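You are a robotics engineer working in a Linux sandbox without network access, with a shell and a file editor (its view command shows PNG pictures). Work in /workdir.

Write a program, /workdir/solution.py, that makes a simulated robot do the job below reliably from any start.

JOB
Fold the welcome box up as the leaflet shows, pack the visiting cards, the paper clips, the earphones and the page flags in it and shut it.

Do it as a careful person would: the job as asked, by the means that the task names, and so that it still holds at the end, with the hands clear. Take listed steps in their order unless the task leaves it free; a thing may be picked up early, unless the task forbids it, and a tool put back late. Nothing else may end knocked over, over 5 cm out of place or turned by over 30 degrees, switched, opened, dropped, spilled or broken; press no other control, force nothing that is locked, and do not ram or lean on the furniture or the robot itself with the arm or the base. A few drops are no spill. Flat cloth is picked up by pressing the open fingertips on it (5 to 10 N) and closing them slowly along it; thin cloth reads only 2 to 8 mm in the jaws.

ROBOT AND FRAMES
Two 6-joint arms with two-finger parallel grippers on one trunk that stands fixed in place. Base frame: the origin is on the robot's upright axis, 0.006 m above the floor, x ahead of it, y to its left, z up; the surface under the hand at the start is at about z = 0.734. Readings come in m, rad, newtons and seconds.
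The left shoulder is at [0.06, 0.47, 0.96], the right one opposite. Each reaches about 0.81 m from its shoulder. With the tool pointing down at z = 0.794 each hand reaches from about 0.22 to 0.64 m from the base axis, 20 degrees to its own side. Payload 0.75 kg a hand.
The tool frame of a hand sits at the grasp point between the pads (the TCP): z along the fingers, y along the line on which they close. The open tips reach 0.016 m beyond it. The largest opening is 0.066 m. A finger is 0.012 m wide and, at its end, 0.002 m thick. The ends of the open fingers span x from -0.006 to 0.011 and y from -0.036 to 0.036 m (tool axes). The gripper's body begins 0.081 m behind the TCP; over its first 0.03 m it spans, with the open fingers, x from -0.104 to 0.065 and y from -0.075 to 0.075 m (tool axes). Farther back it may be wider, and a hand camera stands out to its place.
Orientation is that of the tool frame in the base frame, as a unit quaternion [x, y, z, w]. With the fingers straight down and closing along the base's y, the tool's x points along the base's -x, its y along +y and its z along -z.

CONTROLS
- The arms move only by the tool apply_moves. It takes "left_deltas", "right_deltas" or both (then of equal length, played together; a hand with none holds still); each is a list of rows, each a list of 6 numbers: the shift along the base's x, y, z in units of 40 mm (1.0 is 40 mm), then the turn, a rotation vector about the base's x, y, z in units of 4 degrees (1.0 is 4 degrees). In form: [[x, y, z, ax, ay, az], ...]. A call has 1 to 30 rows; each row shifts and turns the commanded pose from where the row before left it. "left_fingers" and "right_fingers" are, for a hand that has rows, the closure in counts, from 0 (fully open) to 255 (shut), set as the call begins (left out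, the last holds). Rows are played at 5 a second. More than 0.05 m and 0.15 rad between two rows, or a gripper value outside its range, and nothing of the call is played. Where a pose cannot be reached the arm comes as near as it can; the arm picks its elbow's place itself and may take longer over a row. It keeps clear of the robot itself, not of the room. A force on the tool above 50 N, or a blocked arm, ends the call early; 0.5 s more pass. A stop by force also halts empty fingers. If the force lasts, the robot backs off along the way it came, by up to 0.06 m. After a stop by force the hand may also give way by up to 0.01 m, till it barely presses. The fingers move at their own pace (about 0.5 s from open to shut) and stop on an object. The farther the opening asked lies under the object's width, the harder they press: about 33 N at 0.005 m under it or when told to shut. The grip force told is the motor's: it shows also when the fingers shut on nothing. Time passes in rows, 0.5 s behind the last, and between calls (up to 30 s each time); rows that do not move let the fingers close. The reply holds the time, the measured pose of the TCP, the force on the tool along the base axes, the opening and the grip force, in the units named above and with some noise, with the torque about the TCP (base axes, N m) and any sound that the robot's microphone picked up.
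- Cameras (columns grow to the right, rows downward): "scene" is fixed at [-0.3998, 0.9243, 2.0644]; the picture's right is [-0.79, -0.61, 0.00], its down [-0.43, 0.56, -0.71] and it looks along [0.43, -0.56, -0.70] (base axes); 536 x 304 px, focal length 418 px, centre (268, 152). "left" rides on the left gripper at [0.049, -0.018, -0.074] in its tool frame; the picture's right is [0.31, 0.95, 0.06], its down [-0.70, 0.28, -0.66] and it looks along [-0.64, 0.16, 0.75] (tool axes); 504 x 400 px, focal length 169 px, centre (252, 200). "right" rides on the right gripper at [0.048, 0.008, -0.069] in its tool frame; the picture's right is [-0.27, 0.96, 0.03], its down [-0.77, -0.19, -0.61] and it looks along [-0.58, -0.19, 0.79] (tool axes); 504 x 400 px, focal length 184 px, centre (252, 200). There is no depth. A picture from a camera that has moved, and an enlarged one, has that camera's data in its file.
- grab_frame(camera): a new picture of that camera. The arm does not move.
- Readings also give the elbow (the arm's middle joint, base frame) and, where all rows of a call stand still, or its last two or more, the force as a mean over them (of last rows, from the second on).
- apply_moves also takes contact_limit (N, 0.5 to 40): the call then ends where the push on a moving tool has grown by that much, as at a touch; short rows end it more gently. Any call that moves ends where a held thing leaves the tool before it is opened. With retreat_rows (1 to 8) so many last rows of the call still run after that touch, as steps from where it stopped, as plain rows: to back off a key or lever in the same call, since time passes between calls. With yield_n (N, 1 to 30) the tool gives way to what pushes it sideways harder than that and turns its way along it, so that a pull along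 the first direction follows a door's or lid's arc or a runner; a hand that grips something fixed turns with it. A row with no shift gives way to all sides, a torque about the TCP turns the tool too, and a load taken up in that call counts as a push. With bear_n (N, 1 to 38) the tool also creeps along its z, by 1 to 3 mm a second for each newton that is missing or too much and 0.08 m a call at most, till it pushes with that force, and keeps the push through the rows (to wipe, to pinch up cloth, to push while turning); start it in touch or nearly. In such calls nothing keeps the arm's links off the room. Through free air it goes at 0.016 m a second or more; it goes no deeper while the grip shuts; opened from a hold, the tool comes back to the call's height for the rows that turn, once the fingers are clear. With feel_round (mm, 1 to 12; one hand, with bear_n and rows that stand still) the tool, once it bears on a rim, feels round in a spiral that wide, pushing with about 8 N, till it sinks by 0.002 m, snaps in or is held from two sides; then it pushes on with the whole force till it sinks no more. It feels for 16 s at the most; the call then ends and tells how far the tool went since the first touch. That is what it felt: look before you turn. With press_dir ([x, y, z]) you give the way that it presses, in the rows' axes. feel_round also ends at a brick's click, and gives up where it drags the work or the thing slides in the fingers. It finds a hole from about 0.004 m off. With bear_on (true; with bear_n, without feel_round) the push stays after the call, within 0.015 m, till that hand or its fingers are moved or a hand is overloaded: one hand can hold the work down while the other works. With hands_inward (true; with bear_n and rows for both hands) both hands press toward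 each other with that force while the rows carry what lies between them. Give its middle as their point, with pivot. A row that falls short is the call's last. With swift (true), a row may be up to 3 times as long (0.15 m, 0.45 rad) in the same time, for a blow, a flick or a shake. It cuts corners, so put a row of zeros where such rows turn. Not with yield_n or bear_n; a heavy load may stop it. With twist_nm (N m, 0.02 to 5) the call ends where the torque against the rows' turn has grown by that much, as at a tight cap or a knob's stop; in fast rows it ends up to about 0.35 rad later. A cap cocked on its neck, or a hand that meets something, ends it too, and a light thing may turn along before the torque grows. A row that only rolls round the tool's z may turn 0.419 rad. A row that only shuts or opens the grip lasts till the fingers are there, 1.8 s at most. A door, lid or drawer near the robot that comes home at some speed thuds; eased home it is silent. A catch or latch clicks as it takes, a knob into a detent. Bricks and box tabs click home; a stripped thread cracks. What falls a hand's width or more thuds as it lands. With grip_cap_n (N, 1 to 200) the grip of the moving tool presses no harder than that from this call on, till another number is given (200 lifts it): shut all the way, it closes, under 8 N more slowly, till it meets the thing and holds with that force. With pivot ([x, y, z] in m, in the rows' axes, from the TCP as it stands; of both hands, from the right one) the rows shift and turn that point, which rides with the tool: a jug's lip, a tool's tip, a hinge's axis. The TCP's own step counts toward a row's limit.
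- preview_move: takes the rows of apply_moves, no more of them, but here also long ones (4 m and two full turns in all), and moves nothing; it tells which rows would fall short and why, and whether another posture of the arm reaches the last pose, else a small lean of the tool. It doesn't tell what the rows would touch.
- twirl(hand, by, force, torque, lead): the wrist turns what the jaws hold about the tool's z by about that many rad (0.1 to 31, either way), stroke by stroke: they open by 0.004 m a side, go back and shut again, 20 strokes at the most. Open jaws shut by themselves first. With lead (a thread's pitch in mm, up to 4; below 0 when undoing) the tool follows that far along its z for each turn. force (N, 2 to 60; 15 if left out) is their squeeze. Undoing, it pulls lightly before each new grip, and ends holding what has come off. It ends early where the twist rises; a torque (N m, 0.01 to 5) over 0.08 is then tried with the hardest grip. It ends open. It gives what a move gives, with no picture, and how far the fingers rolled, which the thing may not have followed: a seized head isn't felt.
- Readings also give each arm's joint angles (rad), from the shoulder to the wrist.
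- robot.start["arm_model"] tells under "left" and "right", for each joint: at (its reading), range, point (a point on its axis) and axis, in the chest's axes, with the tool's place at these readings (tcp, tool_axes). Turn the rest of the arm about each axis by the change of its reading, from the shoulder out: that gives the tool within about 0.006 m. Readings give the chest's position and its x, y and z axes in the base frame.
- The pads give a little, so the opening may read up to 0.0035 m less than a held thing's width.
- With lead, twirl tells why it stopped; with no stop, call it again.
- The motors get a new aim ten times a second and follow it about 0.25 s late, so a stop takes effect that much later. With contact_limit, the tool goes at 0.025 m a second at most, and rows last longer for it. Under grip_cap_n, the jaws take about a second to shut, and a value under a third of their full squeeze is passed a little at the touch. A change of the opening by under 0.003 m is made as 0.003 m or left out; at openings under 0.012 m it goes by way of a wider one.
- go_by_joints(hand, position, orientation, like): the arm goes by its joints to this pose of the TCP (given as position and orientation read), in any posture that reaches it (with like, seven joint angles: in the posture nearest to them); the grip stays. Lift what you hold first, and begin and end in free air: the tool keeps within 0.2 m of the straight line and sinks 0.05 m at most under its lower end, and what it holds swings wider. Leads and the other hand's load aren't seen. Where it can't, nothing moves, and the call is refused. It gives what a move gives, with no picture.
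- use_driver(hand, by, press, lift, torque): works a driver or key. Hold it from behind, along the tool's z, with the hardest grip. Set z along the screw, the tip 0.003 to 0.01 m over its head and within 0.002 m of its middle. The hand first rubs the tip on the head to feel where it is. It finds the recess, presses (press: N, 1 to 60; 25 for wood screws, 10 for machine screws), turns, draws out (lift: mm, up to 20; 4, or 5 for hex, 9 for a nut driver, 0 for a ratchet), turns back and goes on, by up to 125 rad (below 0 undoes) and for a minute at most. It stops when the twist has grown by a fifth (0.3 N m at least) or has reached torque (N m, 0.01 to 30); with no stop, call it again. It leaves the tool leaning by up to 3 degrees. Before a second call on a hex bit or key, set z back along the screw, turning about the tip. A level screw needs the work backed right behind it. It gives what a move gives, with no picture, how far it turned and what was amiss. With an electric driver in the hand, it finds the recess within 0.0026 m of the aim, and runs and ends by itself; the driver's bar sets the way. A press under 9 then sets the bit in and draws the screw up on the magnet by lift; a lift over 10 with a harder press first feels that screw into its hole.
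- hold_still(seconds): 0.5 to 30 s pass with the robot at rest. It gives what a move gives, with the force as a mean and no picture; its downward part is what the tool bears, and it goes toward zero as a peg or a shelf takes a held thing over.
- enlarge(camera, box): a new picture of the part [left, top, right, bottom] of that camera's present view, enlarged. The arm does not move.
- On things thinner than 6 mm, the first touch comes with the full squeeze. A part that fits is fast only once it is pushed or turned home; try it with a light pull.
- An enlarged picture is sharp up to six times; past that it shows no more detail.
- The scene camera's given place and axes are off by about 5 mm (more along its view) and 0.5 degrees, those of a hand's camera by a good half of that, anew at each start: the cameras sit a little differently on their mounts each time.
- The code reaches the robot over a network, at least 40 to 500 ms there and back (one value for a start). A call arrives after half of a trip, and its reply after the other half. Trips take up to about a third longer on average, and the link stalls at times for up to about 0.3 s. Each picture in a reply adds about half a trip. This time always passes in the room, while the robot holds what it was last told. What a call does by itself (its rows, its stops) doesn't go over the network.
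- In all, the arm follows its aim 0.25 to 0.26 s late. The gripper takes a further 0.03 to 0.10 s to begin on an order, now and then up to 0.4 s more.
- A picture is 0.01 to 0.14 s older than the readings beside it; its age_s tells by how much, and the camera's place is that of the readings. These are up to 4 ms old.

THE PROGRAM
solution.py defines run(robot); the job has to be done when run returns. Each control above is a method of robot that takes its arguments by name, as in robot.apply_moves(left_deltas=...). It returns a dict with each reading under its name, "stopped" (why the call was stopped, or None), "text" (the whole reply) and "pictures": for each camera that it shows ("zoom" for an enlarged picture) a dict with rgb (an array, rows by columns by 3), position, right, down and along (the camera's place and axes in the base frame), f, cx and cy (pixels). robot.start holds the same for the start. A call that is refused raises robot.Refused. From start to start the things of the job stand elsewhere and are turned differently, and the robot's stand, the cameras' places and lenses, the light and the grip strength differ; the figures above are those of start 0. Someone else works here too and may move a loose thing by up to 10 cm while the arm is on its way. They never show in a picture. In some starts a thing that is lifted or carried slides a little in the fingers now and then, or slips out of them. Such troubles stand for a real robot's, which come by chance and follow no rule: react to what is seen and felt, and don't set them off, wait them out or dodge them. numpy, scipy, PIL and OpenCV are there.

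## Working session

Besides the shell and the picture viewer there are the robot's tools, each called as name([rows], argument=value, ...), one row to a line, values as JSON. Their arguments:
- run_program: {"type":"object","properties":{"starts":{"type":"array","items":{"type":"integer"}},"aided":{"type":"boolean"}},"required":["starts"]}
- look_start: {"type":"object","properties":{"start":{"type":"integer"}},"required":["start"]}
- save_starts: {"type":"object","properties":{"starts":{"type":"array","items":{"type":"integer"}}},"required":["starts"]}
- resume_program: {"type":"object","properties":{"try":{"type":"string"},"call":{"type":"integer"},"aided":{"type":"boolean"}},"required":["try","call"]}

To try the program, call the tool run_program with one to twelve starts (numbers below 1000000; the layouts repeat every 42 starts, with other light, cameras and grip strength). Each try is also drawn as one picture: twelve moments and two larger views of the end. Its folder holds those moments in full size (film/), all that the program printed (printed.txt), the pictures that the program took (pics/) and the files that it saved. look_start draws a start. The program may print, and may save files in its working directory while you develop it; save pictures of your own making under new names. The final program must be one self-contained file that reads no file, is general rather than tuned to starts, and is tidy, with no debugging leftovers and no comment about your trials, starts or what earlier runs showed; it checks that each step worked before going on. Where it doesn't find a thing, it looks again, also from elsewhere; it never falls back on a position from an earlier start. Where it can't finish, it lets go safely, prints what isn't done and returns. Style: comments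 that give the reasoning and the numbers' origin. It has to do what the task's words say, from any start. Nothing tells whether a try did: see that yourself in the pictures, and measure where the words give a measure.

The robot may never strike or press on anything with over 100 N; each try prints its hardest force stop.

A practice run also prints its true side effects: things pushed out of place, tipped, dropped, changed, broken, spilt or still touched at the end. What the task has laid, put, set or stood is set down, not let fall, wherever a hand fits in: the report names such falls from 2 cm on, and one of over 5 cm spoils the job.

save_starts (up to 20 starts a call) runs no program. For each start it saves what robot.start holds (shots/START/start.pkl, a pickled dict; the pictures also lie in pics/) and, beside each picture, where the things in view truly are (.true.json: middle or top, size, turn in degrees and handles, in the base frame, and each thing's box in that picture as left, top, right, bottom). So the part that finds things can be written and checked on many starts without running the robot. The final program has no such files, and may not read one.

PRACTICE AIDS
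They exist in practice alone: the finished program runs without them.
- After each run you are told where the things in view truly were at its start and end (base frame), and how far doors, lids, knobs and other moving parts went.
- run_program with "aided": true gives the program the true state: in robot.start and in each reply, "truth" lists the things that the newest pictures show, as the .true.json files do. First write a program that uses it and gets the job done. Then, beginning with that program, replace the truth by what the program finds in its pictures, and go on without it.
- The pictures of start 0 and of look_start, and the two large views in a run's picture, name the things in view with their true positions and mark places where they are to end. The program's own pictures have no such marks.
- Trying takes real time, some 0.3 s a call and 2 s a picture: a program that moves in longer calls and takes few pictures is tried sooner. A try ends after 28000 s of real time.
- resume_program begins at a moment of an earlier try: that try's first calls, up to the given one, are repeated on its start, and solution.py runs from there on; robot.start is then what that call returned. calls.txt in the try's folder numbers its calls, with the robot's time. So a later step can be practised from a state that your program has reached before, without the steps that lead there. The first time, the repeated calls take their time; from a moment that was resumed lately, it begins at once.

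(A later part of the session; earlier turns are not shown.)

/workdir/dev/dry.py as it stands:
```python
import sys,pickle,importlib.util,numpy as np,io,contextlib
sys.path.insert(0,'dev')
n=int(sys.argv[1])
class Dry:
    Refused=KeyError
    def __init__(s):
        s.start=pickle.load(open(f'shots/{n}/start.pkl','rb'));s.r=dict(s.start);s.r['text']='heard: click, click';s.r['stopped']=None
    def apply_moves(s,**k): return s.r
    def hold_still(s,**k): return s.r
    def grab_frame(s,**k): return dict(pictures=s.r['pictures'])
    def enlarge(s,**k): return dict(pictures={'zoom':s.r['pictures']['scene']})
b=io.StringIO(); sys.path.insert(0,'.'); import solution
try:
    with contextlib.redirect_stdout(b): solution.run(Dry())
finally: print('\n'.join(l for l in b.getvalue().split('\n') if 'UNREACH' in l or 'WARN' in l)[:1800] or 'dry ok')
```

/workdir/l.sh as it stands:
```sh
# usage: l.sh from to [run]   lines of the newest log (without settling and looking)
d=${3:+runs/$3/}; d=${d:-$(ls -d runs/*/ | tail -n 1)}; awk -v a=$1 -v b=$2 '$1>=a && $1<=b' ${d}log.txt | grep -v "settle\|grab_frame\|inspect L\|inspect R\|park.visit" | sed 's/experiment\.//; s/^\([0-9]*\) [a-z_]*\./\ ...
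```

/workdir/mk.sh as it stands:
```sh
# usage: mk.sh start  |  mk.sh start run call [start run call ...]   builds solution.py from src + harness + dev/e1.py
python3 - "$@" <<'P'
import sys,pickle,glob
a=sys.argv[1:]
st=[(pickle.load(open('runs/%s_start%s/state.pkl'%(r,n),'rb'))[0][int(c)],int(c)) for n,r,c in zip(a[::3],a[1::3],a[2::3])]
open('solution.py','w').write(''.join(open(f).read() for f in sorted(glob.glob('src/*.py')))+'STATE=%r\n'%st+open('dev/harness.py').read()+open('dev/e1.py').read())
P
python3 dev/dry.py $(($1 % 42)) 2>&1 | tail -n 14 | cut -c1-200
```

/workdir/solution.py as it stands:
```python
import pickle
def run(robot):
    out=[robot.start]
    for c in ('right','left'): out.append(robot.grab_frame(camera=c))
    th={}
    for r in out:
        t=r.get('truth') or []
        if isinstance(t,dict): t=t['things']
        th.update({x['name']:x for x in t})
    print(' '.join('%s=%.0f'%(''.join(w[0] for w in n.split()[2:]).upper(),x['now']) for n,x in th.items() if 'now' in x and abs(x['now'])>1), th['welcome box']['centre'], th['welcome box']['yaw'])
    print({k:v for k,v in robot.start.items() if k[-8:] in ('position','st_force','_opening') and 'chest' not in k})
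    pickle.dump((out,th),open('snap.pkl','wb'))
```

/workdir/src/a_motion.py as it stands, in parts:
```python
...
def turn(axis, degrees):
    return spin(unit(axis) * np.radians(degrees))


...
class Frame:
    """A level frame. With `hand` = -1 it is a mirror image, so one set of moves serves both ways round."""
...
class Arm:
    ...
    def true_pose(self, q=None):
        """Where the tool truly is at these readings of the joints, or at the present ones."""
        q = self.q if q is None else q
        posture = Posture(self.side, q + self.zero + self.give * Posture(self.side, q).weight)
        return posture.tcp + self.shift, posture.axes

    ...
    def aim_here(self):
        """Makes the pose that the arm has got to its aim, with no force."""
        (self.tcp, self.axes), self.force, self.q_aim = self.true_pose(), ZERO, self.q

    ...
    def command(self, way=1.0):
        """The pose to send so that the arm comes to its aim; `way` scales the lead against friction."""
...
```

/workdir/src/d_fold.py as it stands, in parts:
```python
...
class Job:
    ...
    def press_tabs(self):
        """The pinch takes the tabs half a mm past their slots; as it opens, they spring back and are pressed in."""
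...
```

```bash
cd /workdir && cat > dev/e1.py <<'EOF'
def experiment(job):
    rig=job.rig; f=rig.frame; R,L=job.front,job.back
    tcp,axes=R.true_pose(); tip=tcp+axes@R.tip
    rig.frame=Frame(np.append((tip-turn(EZ,3)@[38,-78.4,0])[:2],f.origin[2]),3,f.hand)
    for a,force in ((R,(0,0,-8.)),(L,(0,-1,-27.))):
        a.aim_here(); a.force=np.array(force); a.sent=a.command()
    job.press_tabs()
EOF
sh mk.sh 39 089 411; n=$(grep -m1 "roll_inner" runs/083_start89/log.txt | awk '{print $1}'); sh l.sh $n $((n+50)) 083_start89
```

```text
dry ok
Traceback (most recent call last):
  File "/workdir/dev/dry.py", line 14, in <module>
    with contextlib.redirect_stdout(b): solution.run(Dry())
                                                     ~~~^^
  File "/workdir/dev/dry.py", line 7, in __init__
    s.start=pickle.load(open(f'shots/{n}/start.pkl','rb'));s.r=dict(s.start);s.r['text']='heard: click, click';s.r['stopped']=None
                        ~~~~^^^^^^^^^^^^^^^^^^^^^^^^^^^^^
FileNotFoundError: [Errno 2] No such file or directory: 'shots/39/start.pkl'
430 roll_inner_wall R 38,-185,54.5 e0,0,-1 F4,2,-2 
431 push_wall_upright R 35,-139,59.7 e-3,3,-0 f0,2,0 F5,4,-1 w15.9 
432 push_wall_upright R 35,-127,66.6 e-3,3,-0 f0,2,0 F-1,0,-2 w32.9 
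433 push_wall_upright R 35,-112,72.3 e-3,3,0 f0,2,0 F6,3,-4 w50.0 FW62 
434 push_wall_upright R 38,-94,77.3 e0,1,1 f0,2,0 F4,3,-4 w50.0 RF89 FW76 
435 push_wall_upright R 36,-84,40.3 e-2,2,1 f0,3,0 F4,5,-4 LF90 RF90 FW90 WT6 IW27 
436 roll_inner_wall R 37,-53,80.6 e-1,2,1 f0,4,-2 F0,3,4 w54.0 WT11 IW39 
437 roll_inner_wall R 37,-45,66.9 e-1,3,-1 f0,3,-3 F2,4,-2 w51.3 WT18 IW56 tab-31.2,70.9 
438 roll_inner_wall R 37,-42,56.9 e-1,2,1 f0,2,-3 F5,6,-4 w48.3 WT19 IW71 tab-29.1,57.1 
439 roll_inner_wall R 37,-42,43.5 e-1,2,0 f0,1,-3 F5,5,-5 w45.6 WT18 IW91 tab-32.1,40.0 
440 roll_inner_wall R 37,-49,31.3 e-1,0,-1 f0,0,-2 F3,2,-4 w37.8 RF89 FW83 WT14 IW117 tab-45.4,28.6 
441 roll_inner_wall R 38,-52,26.7 e0,3,2 f0,0,-2 F6,6,-4 w32.7 RB92 FW86 IW124 tab-48.0,21.9 box-4,-1,0 
442 insist R 38,-53,25.5 e0,2,1 f0,-1,-2 F4,2,-4 RF90 FW87 IW125 tab-48.6,21.0 
443 roll_inner_wall R 38,-58,22.9 e0,3,2 f0,-1,-1 F6,6,-4 w27.0 RB91 FW89 IW133 tab-53.1,15.5 
444 insist R 38,-57,21.4 e0,3,0 f0,-1,-2 F-3,-4,-3 FW90 IW134 tab-53.9,14.9 
445 pinch_walls R 33,-72,9.9 e-5,1,-10 f0,0,-10 F4,3,-4 w22.1 FW91 WT25 tab-61.2,9.8 
446 tilt R 34,-72,6.9 e-4,2,-3 f0,0,-3 F5,3,-5 WT27 IW133 tab-62.0,9.3 
447 tilt R 36,-78,4.7 e-2,-2,-2 f0,0,-3 F-5,-7,-1 w8.6 RB92 WT57 IW122 tab-75.5,4.4 box-4,0,0 
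448 tilt R 36,-78,4.2 e-2,0,-1 f0,0,-3 F-7,-7,-1 WT58 IW121 tab-75.5,4.3 
449 pinch_walls R 36,-78,4.3 e0,0,0 f0,0,-8 F5,8,-11 RS91 FW90 WT59 IW120 tab-75.5,4.2 
450 let_go L 0,75,150.2 e0,-1,1 F0,0,4 LB87 RB86 tab-75.6,4.2 box-4,-1,0 
451 press_tabs L -77,30,101.2 e-1,0,1 F-3,6,2 w0.0 RS90 tab-75.5,4.2 
452 press_tabs L -68,-76,72.4 e-2,0,-2 F3,-9,-2 WT60 tab-75.5,4.1 
453 bear_on_wall L -68,-76,72.4 e-2,0,-2 F2,-8,-2 
454 bear_on_wall L -67,-76,64.7 e-1,0,-1 F0,0,-3 
458 bear_on_wall L -66,-77,53.8 e0,-1,6 F0,0,-9 tab-75.5,4.1 
459 press L -65,-76,53.6 e0,0,-0 f0,-6,-17 F-1,-6,-17 IW119 
460 press_tabs R 36,-79,4.1 e0,0,-0 f0,0,-8 F6,6,-11 w8.6 WT62 IW118 tab-75.5,3.9 
461 press R 36,-78,3.8 e0,0,-0 F-6,-5,4 IW117 
462 press_tabs R 36,-78,4.2 e0,1,0 F1,1,1 w14.6 LS88 RS88 WT65 IW110 tab-71.2,3.9 box-4,-2,0 
463 press L -66,-77,52.8 e0,-1,-0 f0,-7,-23 F-2,-1,-21 FW89 WT68 IW105 BW-1 tab-70.0,3.7 box-3,-3,0 tilt1 
464 press_tabs R 36,-79,4.0 e0,-1,-0 F-1,0,-2 w8.4 FW90 WT71 IW109 tab-75.5,3.0 box-4,-2,0 tilt1 
465 press R 36,-79,4.0 e0,0,0 F4,4,-0 tab-75.6,3.0 
466 press_tabs R 35,-80,4.8 e-1,-1,1 F6,6,-1 w15.4 LS89 RS89 WT80 IW99 tab-74.4,2.0 box-5,-2,0 tilt1 click click
467 press L -66,-78,51.3 e0,0,-0 f0,-11,-34 F-5,-5,-32 WT82 IW98 
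468 press_tabs WT90 IW90 box-6,-3,0 
469 press_tabs L -75,30,103.4 e1,0,3 F-2,7,3 FW89 WT89 
470 release_wall R 35,-80,4.8 e-1,-1,1 F1,1,0 w65.6 
471 release_wall R 35,-80,104.5 e-1,-1,1 F0,0,3 
476 TRACK True err 4,0,0.3 at 408,0,1 t1050
477 grip_wall R 0,-79,109.0 e0,-1,-1 F-7,-7,1 w35.6 box-4,0,0 
478 grip_wall R 0,-79,59.6 e0,-1,-0 F-1,0,-2 
480 grip_wall R 0,-79,15.0 e0,-1,0 F-1,0,-2 
```

resume_program(try="088_start39", call=391, aided=true)

```text
start 39: the program ran to its end; ended at 898 s after 28 calls; force stops 0; side effects: the hand isn't clear of welcome; picture: runs/092_start39/film.png
truly, at the start (base frame, m): welcome box middle [0.437, -0.122, 0.744], turned -2.0 degrees; visiting cards middle [0.325, 0.335, 0.752], turned -10.0 degrees; welcome box inside top [0.437, -0.12, 0.746], turned -2.0 degrees; paper clips middle [0.584, -0.443, 0.753], turned 171.0 degrees; earphones middle [0.473, -0.394, 0.754], turned -44.0 degrees; page flags middle [0.377, 0.235, 0.752], turned 0.0 degrees; welcome box left front ear middle [0.322, -0.225, 0.744], turned to -0.0 degrees (shut 90.0, open 0.0); welcome box left lid wing middle [0.343, 0.092, 0.744], turned to 0.0 degrees (shut 90.0, open 0.0); welcome box front wall middle [0.433, -0.228, 0.744], turned to -0.0 degrees (shut 90.0, open 0.0); welcome box wall top middle [0.432, -0.256, 0.744], turned to -0.0 degrees (shut 90.0, open 0.0); welcome box inner wall middle [0.431, -0.283, 0.744], turned to 0.0 degrees (shut 90.0, open 0.0); welcome box left side middle [0.326, -0.118, 0.744], turned to 0.0 degrees (shut 90.0, open 0.0); welcome box left back ear middle [0.329, -0.012, 0.744], turned to 0.0 degrees (shut 90.0, open 0.0); welcome box lid middle [0.444, 0.086, 0.744],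 turned to 0.0 degrees (shut 90.0, open 0.0); welcome box lid flap middle [0.447, 0.182, 0.744], turned to 0.0 degrees (shut 90.0, open 0.0); welcome box back wall middle [0.44, -0.015, 0.744], turned to -0.0 degrees (shut 90.0, open 0.0)
truly, at the end (base frame, m): welcome box middle [0.399, 0.013, 0.744], turned 6.0 degrees; visiting cards middle [0.449, 0.417, 0.752], turned 0.0 degrees; welcome box inside top [0.399, 0.014, 0.746], turned 6.0 degrees; paper clips middle [0.584, -0.443, 0.753], turned 171.0 degrees; page flags middle [0.333, 0.395, 0.752], turned 1.0 degrees; welcome box right front ear middle [0.464, -0.06, 0.769], turned to 89.6 degrees (shut 90.0, open 0.0); welcome box inner wall middle [0.407, -0.062, 0.769], turned to 88.7 degrees (shut 90.0, open 0.0); welcome box front wall middle [0.407, -0.069, 0.769], turned to 89.4 degrees (shut 90.0, open 0.0); welcome box wall top middle [0.407, -0.066, 0.793], turned to 90.4 degrees (shut 90.0, open 0.0); welcome box right side middle [0.486, 0.021, 0.769], turned to 89.4 degrees (shut 90.0, open 0.0); welcome box left front ear middle [0.35, -0.071, 0.769], turned to 89.6 degrees (shut 90.0, open 0.0); welcome box left back ear middle [0.333, 0.086, 0.769], turned to 86.8 degrees (shut 90.0, open 0.0); welcome box back wall middle [0.389, 0.118, 0.744], turned to -0.0 degrees (shut 90.0, open 0.0); welcome box right back ear middle [0.451, 0.098, 0.769], turned to 86.0 degrees (shut 90.0, open 0.0); welcome box left lid wing middle [0.279, 0.212, 0.744], turned to 0.0 degrees (shut 90.0, open 0.0); welcome box lid middle [0.379, 0.219, 0.744], turned to 0.0 degrees (shut 90.0, open 0.0)
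truly, parts that move: welcome box left front ear turns from 90 (shut) to 0 (open) degrees: -0 at the start, -0 to 89.9 on the way, 89.6 at the end; welcome box left lid wing turns from 90 (shut) to 0 (open) degrees: 0 at the start, 0 to 0 on the way, 0 at the end; welcome box front wall turns from 90 (shut) to 0 (open) degrees: -0 at the start, -0 to 90.5 on the way, 89.4 at the end; welcome box wall top turns from 90 (shut) to 0 (open) degrees: -0 at the start, -0 to 91.6 on the way, 90.4 at the end; welcome box inner wall turns from 90 (shut) to 0 (open) degrees: 0 at the start, 0 to 120.4 on the way, 88.7 at the end; welcome box left side turns from 90 (shut) to 0 (open) degrees: 0 at the start, 0 to 91.9 on the way, 89.4 at the end; welcome box left back ear turns from 90 (shut) to 0 (open) degrees: 0 at the start, 0 to 94.1 on the way, 86.8 at the end; welcome box lid turns from 90 (shut) to 0 (open) degrees: 0 at the start, 0 to 0 on the way, 0 at the end
```

```bash
cd /workdir && sh l.sh 0 999
```

```text
412 let_go L 6,73,148.4 e1,-2,1 F0,1,4 LS92 RS90 LF90 RF90 LB87 RB86 FW90 WT59 IW120 tab-75.5,4.2 box0,6,0 
413 press_tabs L -74,29,104.1 e2,-1,4 F-2,5,3 w0.0 WT60 tab-75.5,4.1 
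414 press_tabs L -64,-76,78.3 e2,0,4 F3,-7,-2 
415 bear_on_wall L -64,-76,78.2 e2,0,4 F1,-8,-2 
416 bear_on_wall L -66,-76,69.0 e0,0,3 F-1,2,-3 tab-75.4,4.1 
420 bear_on_wall L -65,-78,54.3 e1,-2,6 F2,-3,-8 IW119 tab-75.5,4.1 
421 press L -65,-78,54.3 e0,-1,0 f0,-6,-17 F0,-6,-18 WT61 IW118 BW-1 tab-75.5,4.0 box0,6,0 tilt1 
422 press_tabs R 38,-79,3.2 e0,-1,-0 f0,0,-8 F2,3,-12 w8.7 WT62 tab-75.5,3.9 box0,5,1 tilt1 
423 press R 38,-79,3.2 e0,0,-0 F-3,-3,2 IW117 
424 press_tabs R 40,-78,4.6 e1,1,1 F-3,-3,1 w15.1 LS91 RS89 WT64 IW109 tab-69.6,4.2 box1,4,0 
425 press L -65,-80,53.5 e0,0,-1 f0,-7,-23 F-2,-4,-23 LS90 RS88 FW89 WT71 IW102 tab-69.9,3.4 box1,4,0 tilt1 
426 press_tabs R 40,-78,4.6 e1,1,1 F-4,-2,-0 w9.0 FW90 WT72 IW108 BW-2 tab-75.6,2.9 box-1,6,2 tilt2 
427 press R 40,-78,4.6 e0,0,0 F5,5,0 box-1,5,2 tilt2 
428 press_tabs R 40,-78,4.6 e0,0,0 F5,5,-0 w15.1 LS89 RS89 WT81 IW98 tab-74.4,2.0 click click
429 press L -65,-82,52.7 e0,-2,0 f0,-11,-34 F-3,-7,-30 FW89 WT82 IW97 box-1,4,2 tilt3 
430 bear_on_wall L -65,-83,73.6 e0,-3,2 F0,1,3 WT84 IW95 box-2,4,2 
431 bear_on_wall L -67,-78,66.8 e-1,-2,1 F-1,1,-2 
436 bear_on_wall L -68,-78,51.4 e-2,-2,3 F0,1,-5 box-1,4,2 
437 press L -68,-79,51.1 e0,-2,-0 f0,-11,-34 F-4,-7,-30 WT86 IW94 BW-1 box-1,3,2 tilt2 
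438 press_tabs FW90 WT92 IW89 box-5,2,3 tilt1 
439 press_tabs L -75,30,101.7 e1,0,2 F-1,4,4 FW89 WT90 box-5,2,3 
```

```bash
cd /workdir && wc -l src/*.py
```

```text
   474 src/a_motion.py
   367 src/b_vision.py
   134 src/c_eyes.py
   744 src/d_fold.py
   295 src/e_pack.py
     4 src/f_main.py
  2018 total
```

```bash
cd /workdir && cat src/c_eyes.py
```

```text
# ======================================================================== looking about

# Where the box is folded: from here both hands reach every panel with the leans that they need.
WORK_X = 406.0
# Poses for calibration, (heading, lean_x, lean_y) and place, for the arm on the +y side of the work place.
# They span the postures of the job, because what is left of the error grows with the distance from them.
SIGHTS = [((180, 0, 14), (0, 150, 160)), ((180, 0, 45), (0, 80, 110)), ((135, -15, 15), (0, 0, 170)),
          ((90, 10, 36), (70, 55, 110)), ((90, -10, 10), (-70, 55, 110)), ((90, 0, 55), (0, 60, 120)),
          ((180, 10, 0), (-20, 110, 150)), ((270, 10, 24), (60, 130, 110)), ((270, -10, 12), (-70, 130, 110)),
          ((270, 0, 40), (0, 0, 100))]
# How large the errors of the readings run, in the order of Arm.zero, give, shift and seat (the task
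# gives some mm and 2 to 6 degrees in all; the forearm and the wrist have most of it).
ERRORS = np.array([12, 6, 8, 40, 20, 40] + [0, 0.5, 0.5, 5, 5, 0] + [3000] * 3 + [3000] * 3 + [4] * 3) / 1000
# How far a box on the table may be off in shift (mm) and turn (rad).
LEVEL = [8, 8, 0.5, 0.002, 0.002, 0.05]


class Eyes:
    """Keeps the box's frame, and the `angles` of its creases, up to date from pictures."""

    def __init__(self, rig):
        self.rig, self.angles = rig, defaultdict(float)
        pictures = rig.robot.start['pictures']
        self.white = {name: white_of(picture) for name, picture in pictures.items()}

    def view(self, arm=None):
        """A new picture from this arm's camera, or from the fixed one."""
        name = arm.name if arm else 'scene'
        return View(self.rig.robot.grab_frame(camera=name)['pictures'][name], self.white[name], arm)

    def visit(self, arm, lean, point):
        """Goes to a pose that is given for the arm on the +y side of the work place."""
        arm.swing(tool(*lean), point, frame=Frame([WORK_X, 0, self.rig.frame.origin[2]], 0, arm.side), opening=WIDE)

    def park(self, arm):
        """Takes an arm to its own side, out of the other's way and higher than the standing lid."""
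        self.visit(arm, (180, 0, 0), (-20, 400, 220))

    def find_blank(self):
        """Finds the flat blank roughly, with all three cameras, and makes its frame the one to work in."""
        views = [self.view(arm) for arm in (None, *self.rig.arms)]
        # The task gives the table's height to 1 cm, which will do until calibrate() has measured it.
        frame = locate_box(views, Frame([WORK_X, 0, 740]), {}, (150, 250, 180), 12000)
        # The blank is symmetric, so one with its lid toward -y is the mirror image of one with it toward +y.
        hand = 1 if cos(frame.yaw) > 0 else -1
        self.rig.frame = Frame(frame.origin, (frame.yaw + 90) % 180 - 90, hand)

    def calibrate(self):
        """Finds the errors of both arms' readings, with the flat blank as the target."""
        views = []
        for arm in self.rig.arms:
            self.park(arm)
        for arm in self.rig.arms:
            for lean, point in SIGHTS:
                self.visit(arm, lean, point)
                views.append(self.view(arm))
            self.park(arm)
        self.fit_errors(views)

    def fit_errors(self, views):
        """Finds the errors under which all these looks put the blank in one and the same place."""
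        rig, rough, sightings = self.rig, self.rig.frame, []
        for view in views:
            frame = locate_box([view], rough, {}, (50, 50, 10), 1000)
            fit = fit_box([view], frame, {}, (20, 20, 20, 0.1, 0.1, 0.1), reaches=(25, 16, 12, 8, 5, 3, 2))
            if fit.points > 60 and fit.share > 0.6:       # enough of the outline to fix all six freedoms
                # The arm itself stands within about 0.6 mm and 2 mrad of its model.
                lever = np.eye(6)
                lever[:3, 3:] = np.cross(np.eye(3), fit.shift - frame.from_base(view.place)).T
                scatter = fit.covariance + lever @ np.diag([0.6] * 3 + [0.002] * 3) ** 2 @ lever.T
                sightings.append((view, (frame.to_base(fit.shift) - view.place) @ view.axes,
                                  view.axes.T @ frame.axes @ spin(fit.swing), np.linalg.cholesky(np.linalg.inv(scatter)).T))

        def misses(x):
            for arm, errors in zip(rig.arms, x[4:].reshape(2, -1) * ERRORS):
                arm.zero, arm.give, arm.shift, arm.seat = np.split(errors, [6, 12, 15])
                arm.aim_here()
            rig.frame = frame = Frame(rough.origin + x[:3], rough.yaw + x[3], rough.hand)
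            found = []
            for view, origin, axes, weights in sightings:
                view.correct()
                shift, swing = frame.from_base(view.place + view.axes @ origin), spin_of(frame.axes.T @ view.axes @ axes)
                found.append(weights @ np.append(shift, swing))
            return np.concatenate([*found, x[4:]])

        x = np.ones(4 + 2 * len(ERRORS))       # the blank's shift and yaw, then both arms' errors in units of ERRORS
        for tolerance in (30, 8, 2):      # a look that has fitted the wrong edges counts for less and less
            x = optimize.least_squares(misses, x, loss='cauchy', f_scale=tolerance, max_nfev=10).x
        # All misses count in standard deviations. They get large if the blank was moved between the looks.
        scatter = np.sqrt((misses(x)[:6 * len(sightings)].reshape(-1, 6) ** 2).mean(1))
        if (scatter < 2.5).sum() < 0.75 * len(views) or abs(x[4:]).max() > 5:
            misses(0 * x)
            raise Trouble('the looks at the blank do not agree')

    def track(self, views, loose=()):
        """Finds where the box has got to, allowing for some play in the `loose` creases; tells whether it is seen."""
        if 20 < self.angles['front wall'] < 80:     # till the raised wall is locked, all three of its creases have play
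            loose = list(dict.fromkeys([*loose, *FRONT_WALLS]))
        found = []
        for span in (None, (25, 25, 8), (130, 130, 45)):        # it has stayed, crept, or been moved by someone
            frame = locate_box(views, self.rig.frame, self.angles, span) if span else self.rig.frame
            fit = fit_box(views, frame, self.angles, LEVEL + [15] * len(loose), loose)
            found.append((fit, frame.moved(*fit.shift[:2], np.degrees(fit.swing[2]))))
        fit, frame = max(found, key=lambda pair: pair[0].points)
        seen = fit.points >= 50 and fit.share >= 0.6        # 50 points are 250 mm of edge, more than any one side has
        if seen:
            self.rig.frame = frame
        return seen

    def glance(self, arm):
        """Checks the box's place past a pack in the hand, which hides too much of it for a wider search."""
        fit = fit_box([self.view(arm)], self.rig.frame, self.angles, LEVEL + [15], ['back wall'])
        if fit.points < 12 or fit.share < 0.7:
            raise Trouble('the box is no longer where it was')
        if np.trace(fit.covariance[:2, :2]) < 1:      # else only edges of one direction are in view
            self.rig.frame = self.rig.frame.moved(*fit.shift[:2], np.degrees(fit.swing[2]))

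    def measure(self, views, names):
        """Finds how far one crease, or two in a row, are bent.

        The cut edges show also a panel that stands over the box, but other edges can mimic them.
        So the silhouette decides between what they say, what is expected and a crease that has stayed flat.
        """
        frame, expected, options = self.rig.frame, {name: self.angles[name] for name in names}, []
        for guess in (*scan_creases(views, frame, self.angles, names), expected, dict.fromkeys(names, 5.0)):
            angles = {**self.angles, **guess}
            if angles[names[0]] < 60 or 'lid' in names:       # the silhouette shows these angles more finely
                angles = fit_box(views, frame, angles, LEVEL + [8] * len(names), names, (8, 5, 3, 2)).angles
            options.append(angles)
        # A later option has to be better by more than the area's noise, about 0.3 %.
        areas = [card_covered(views, frame, angles) * 0.997 ** rank for rank, angles in enumerate(options)]
        self.angles.update(options[np.argmax(areas)])
```

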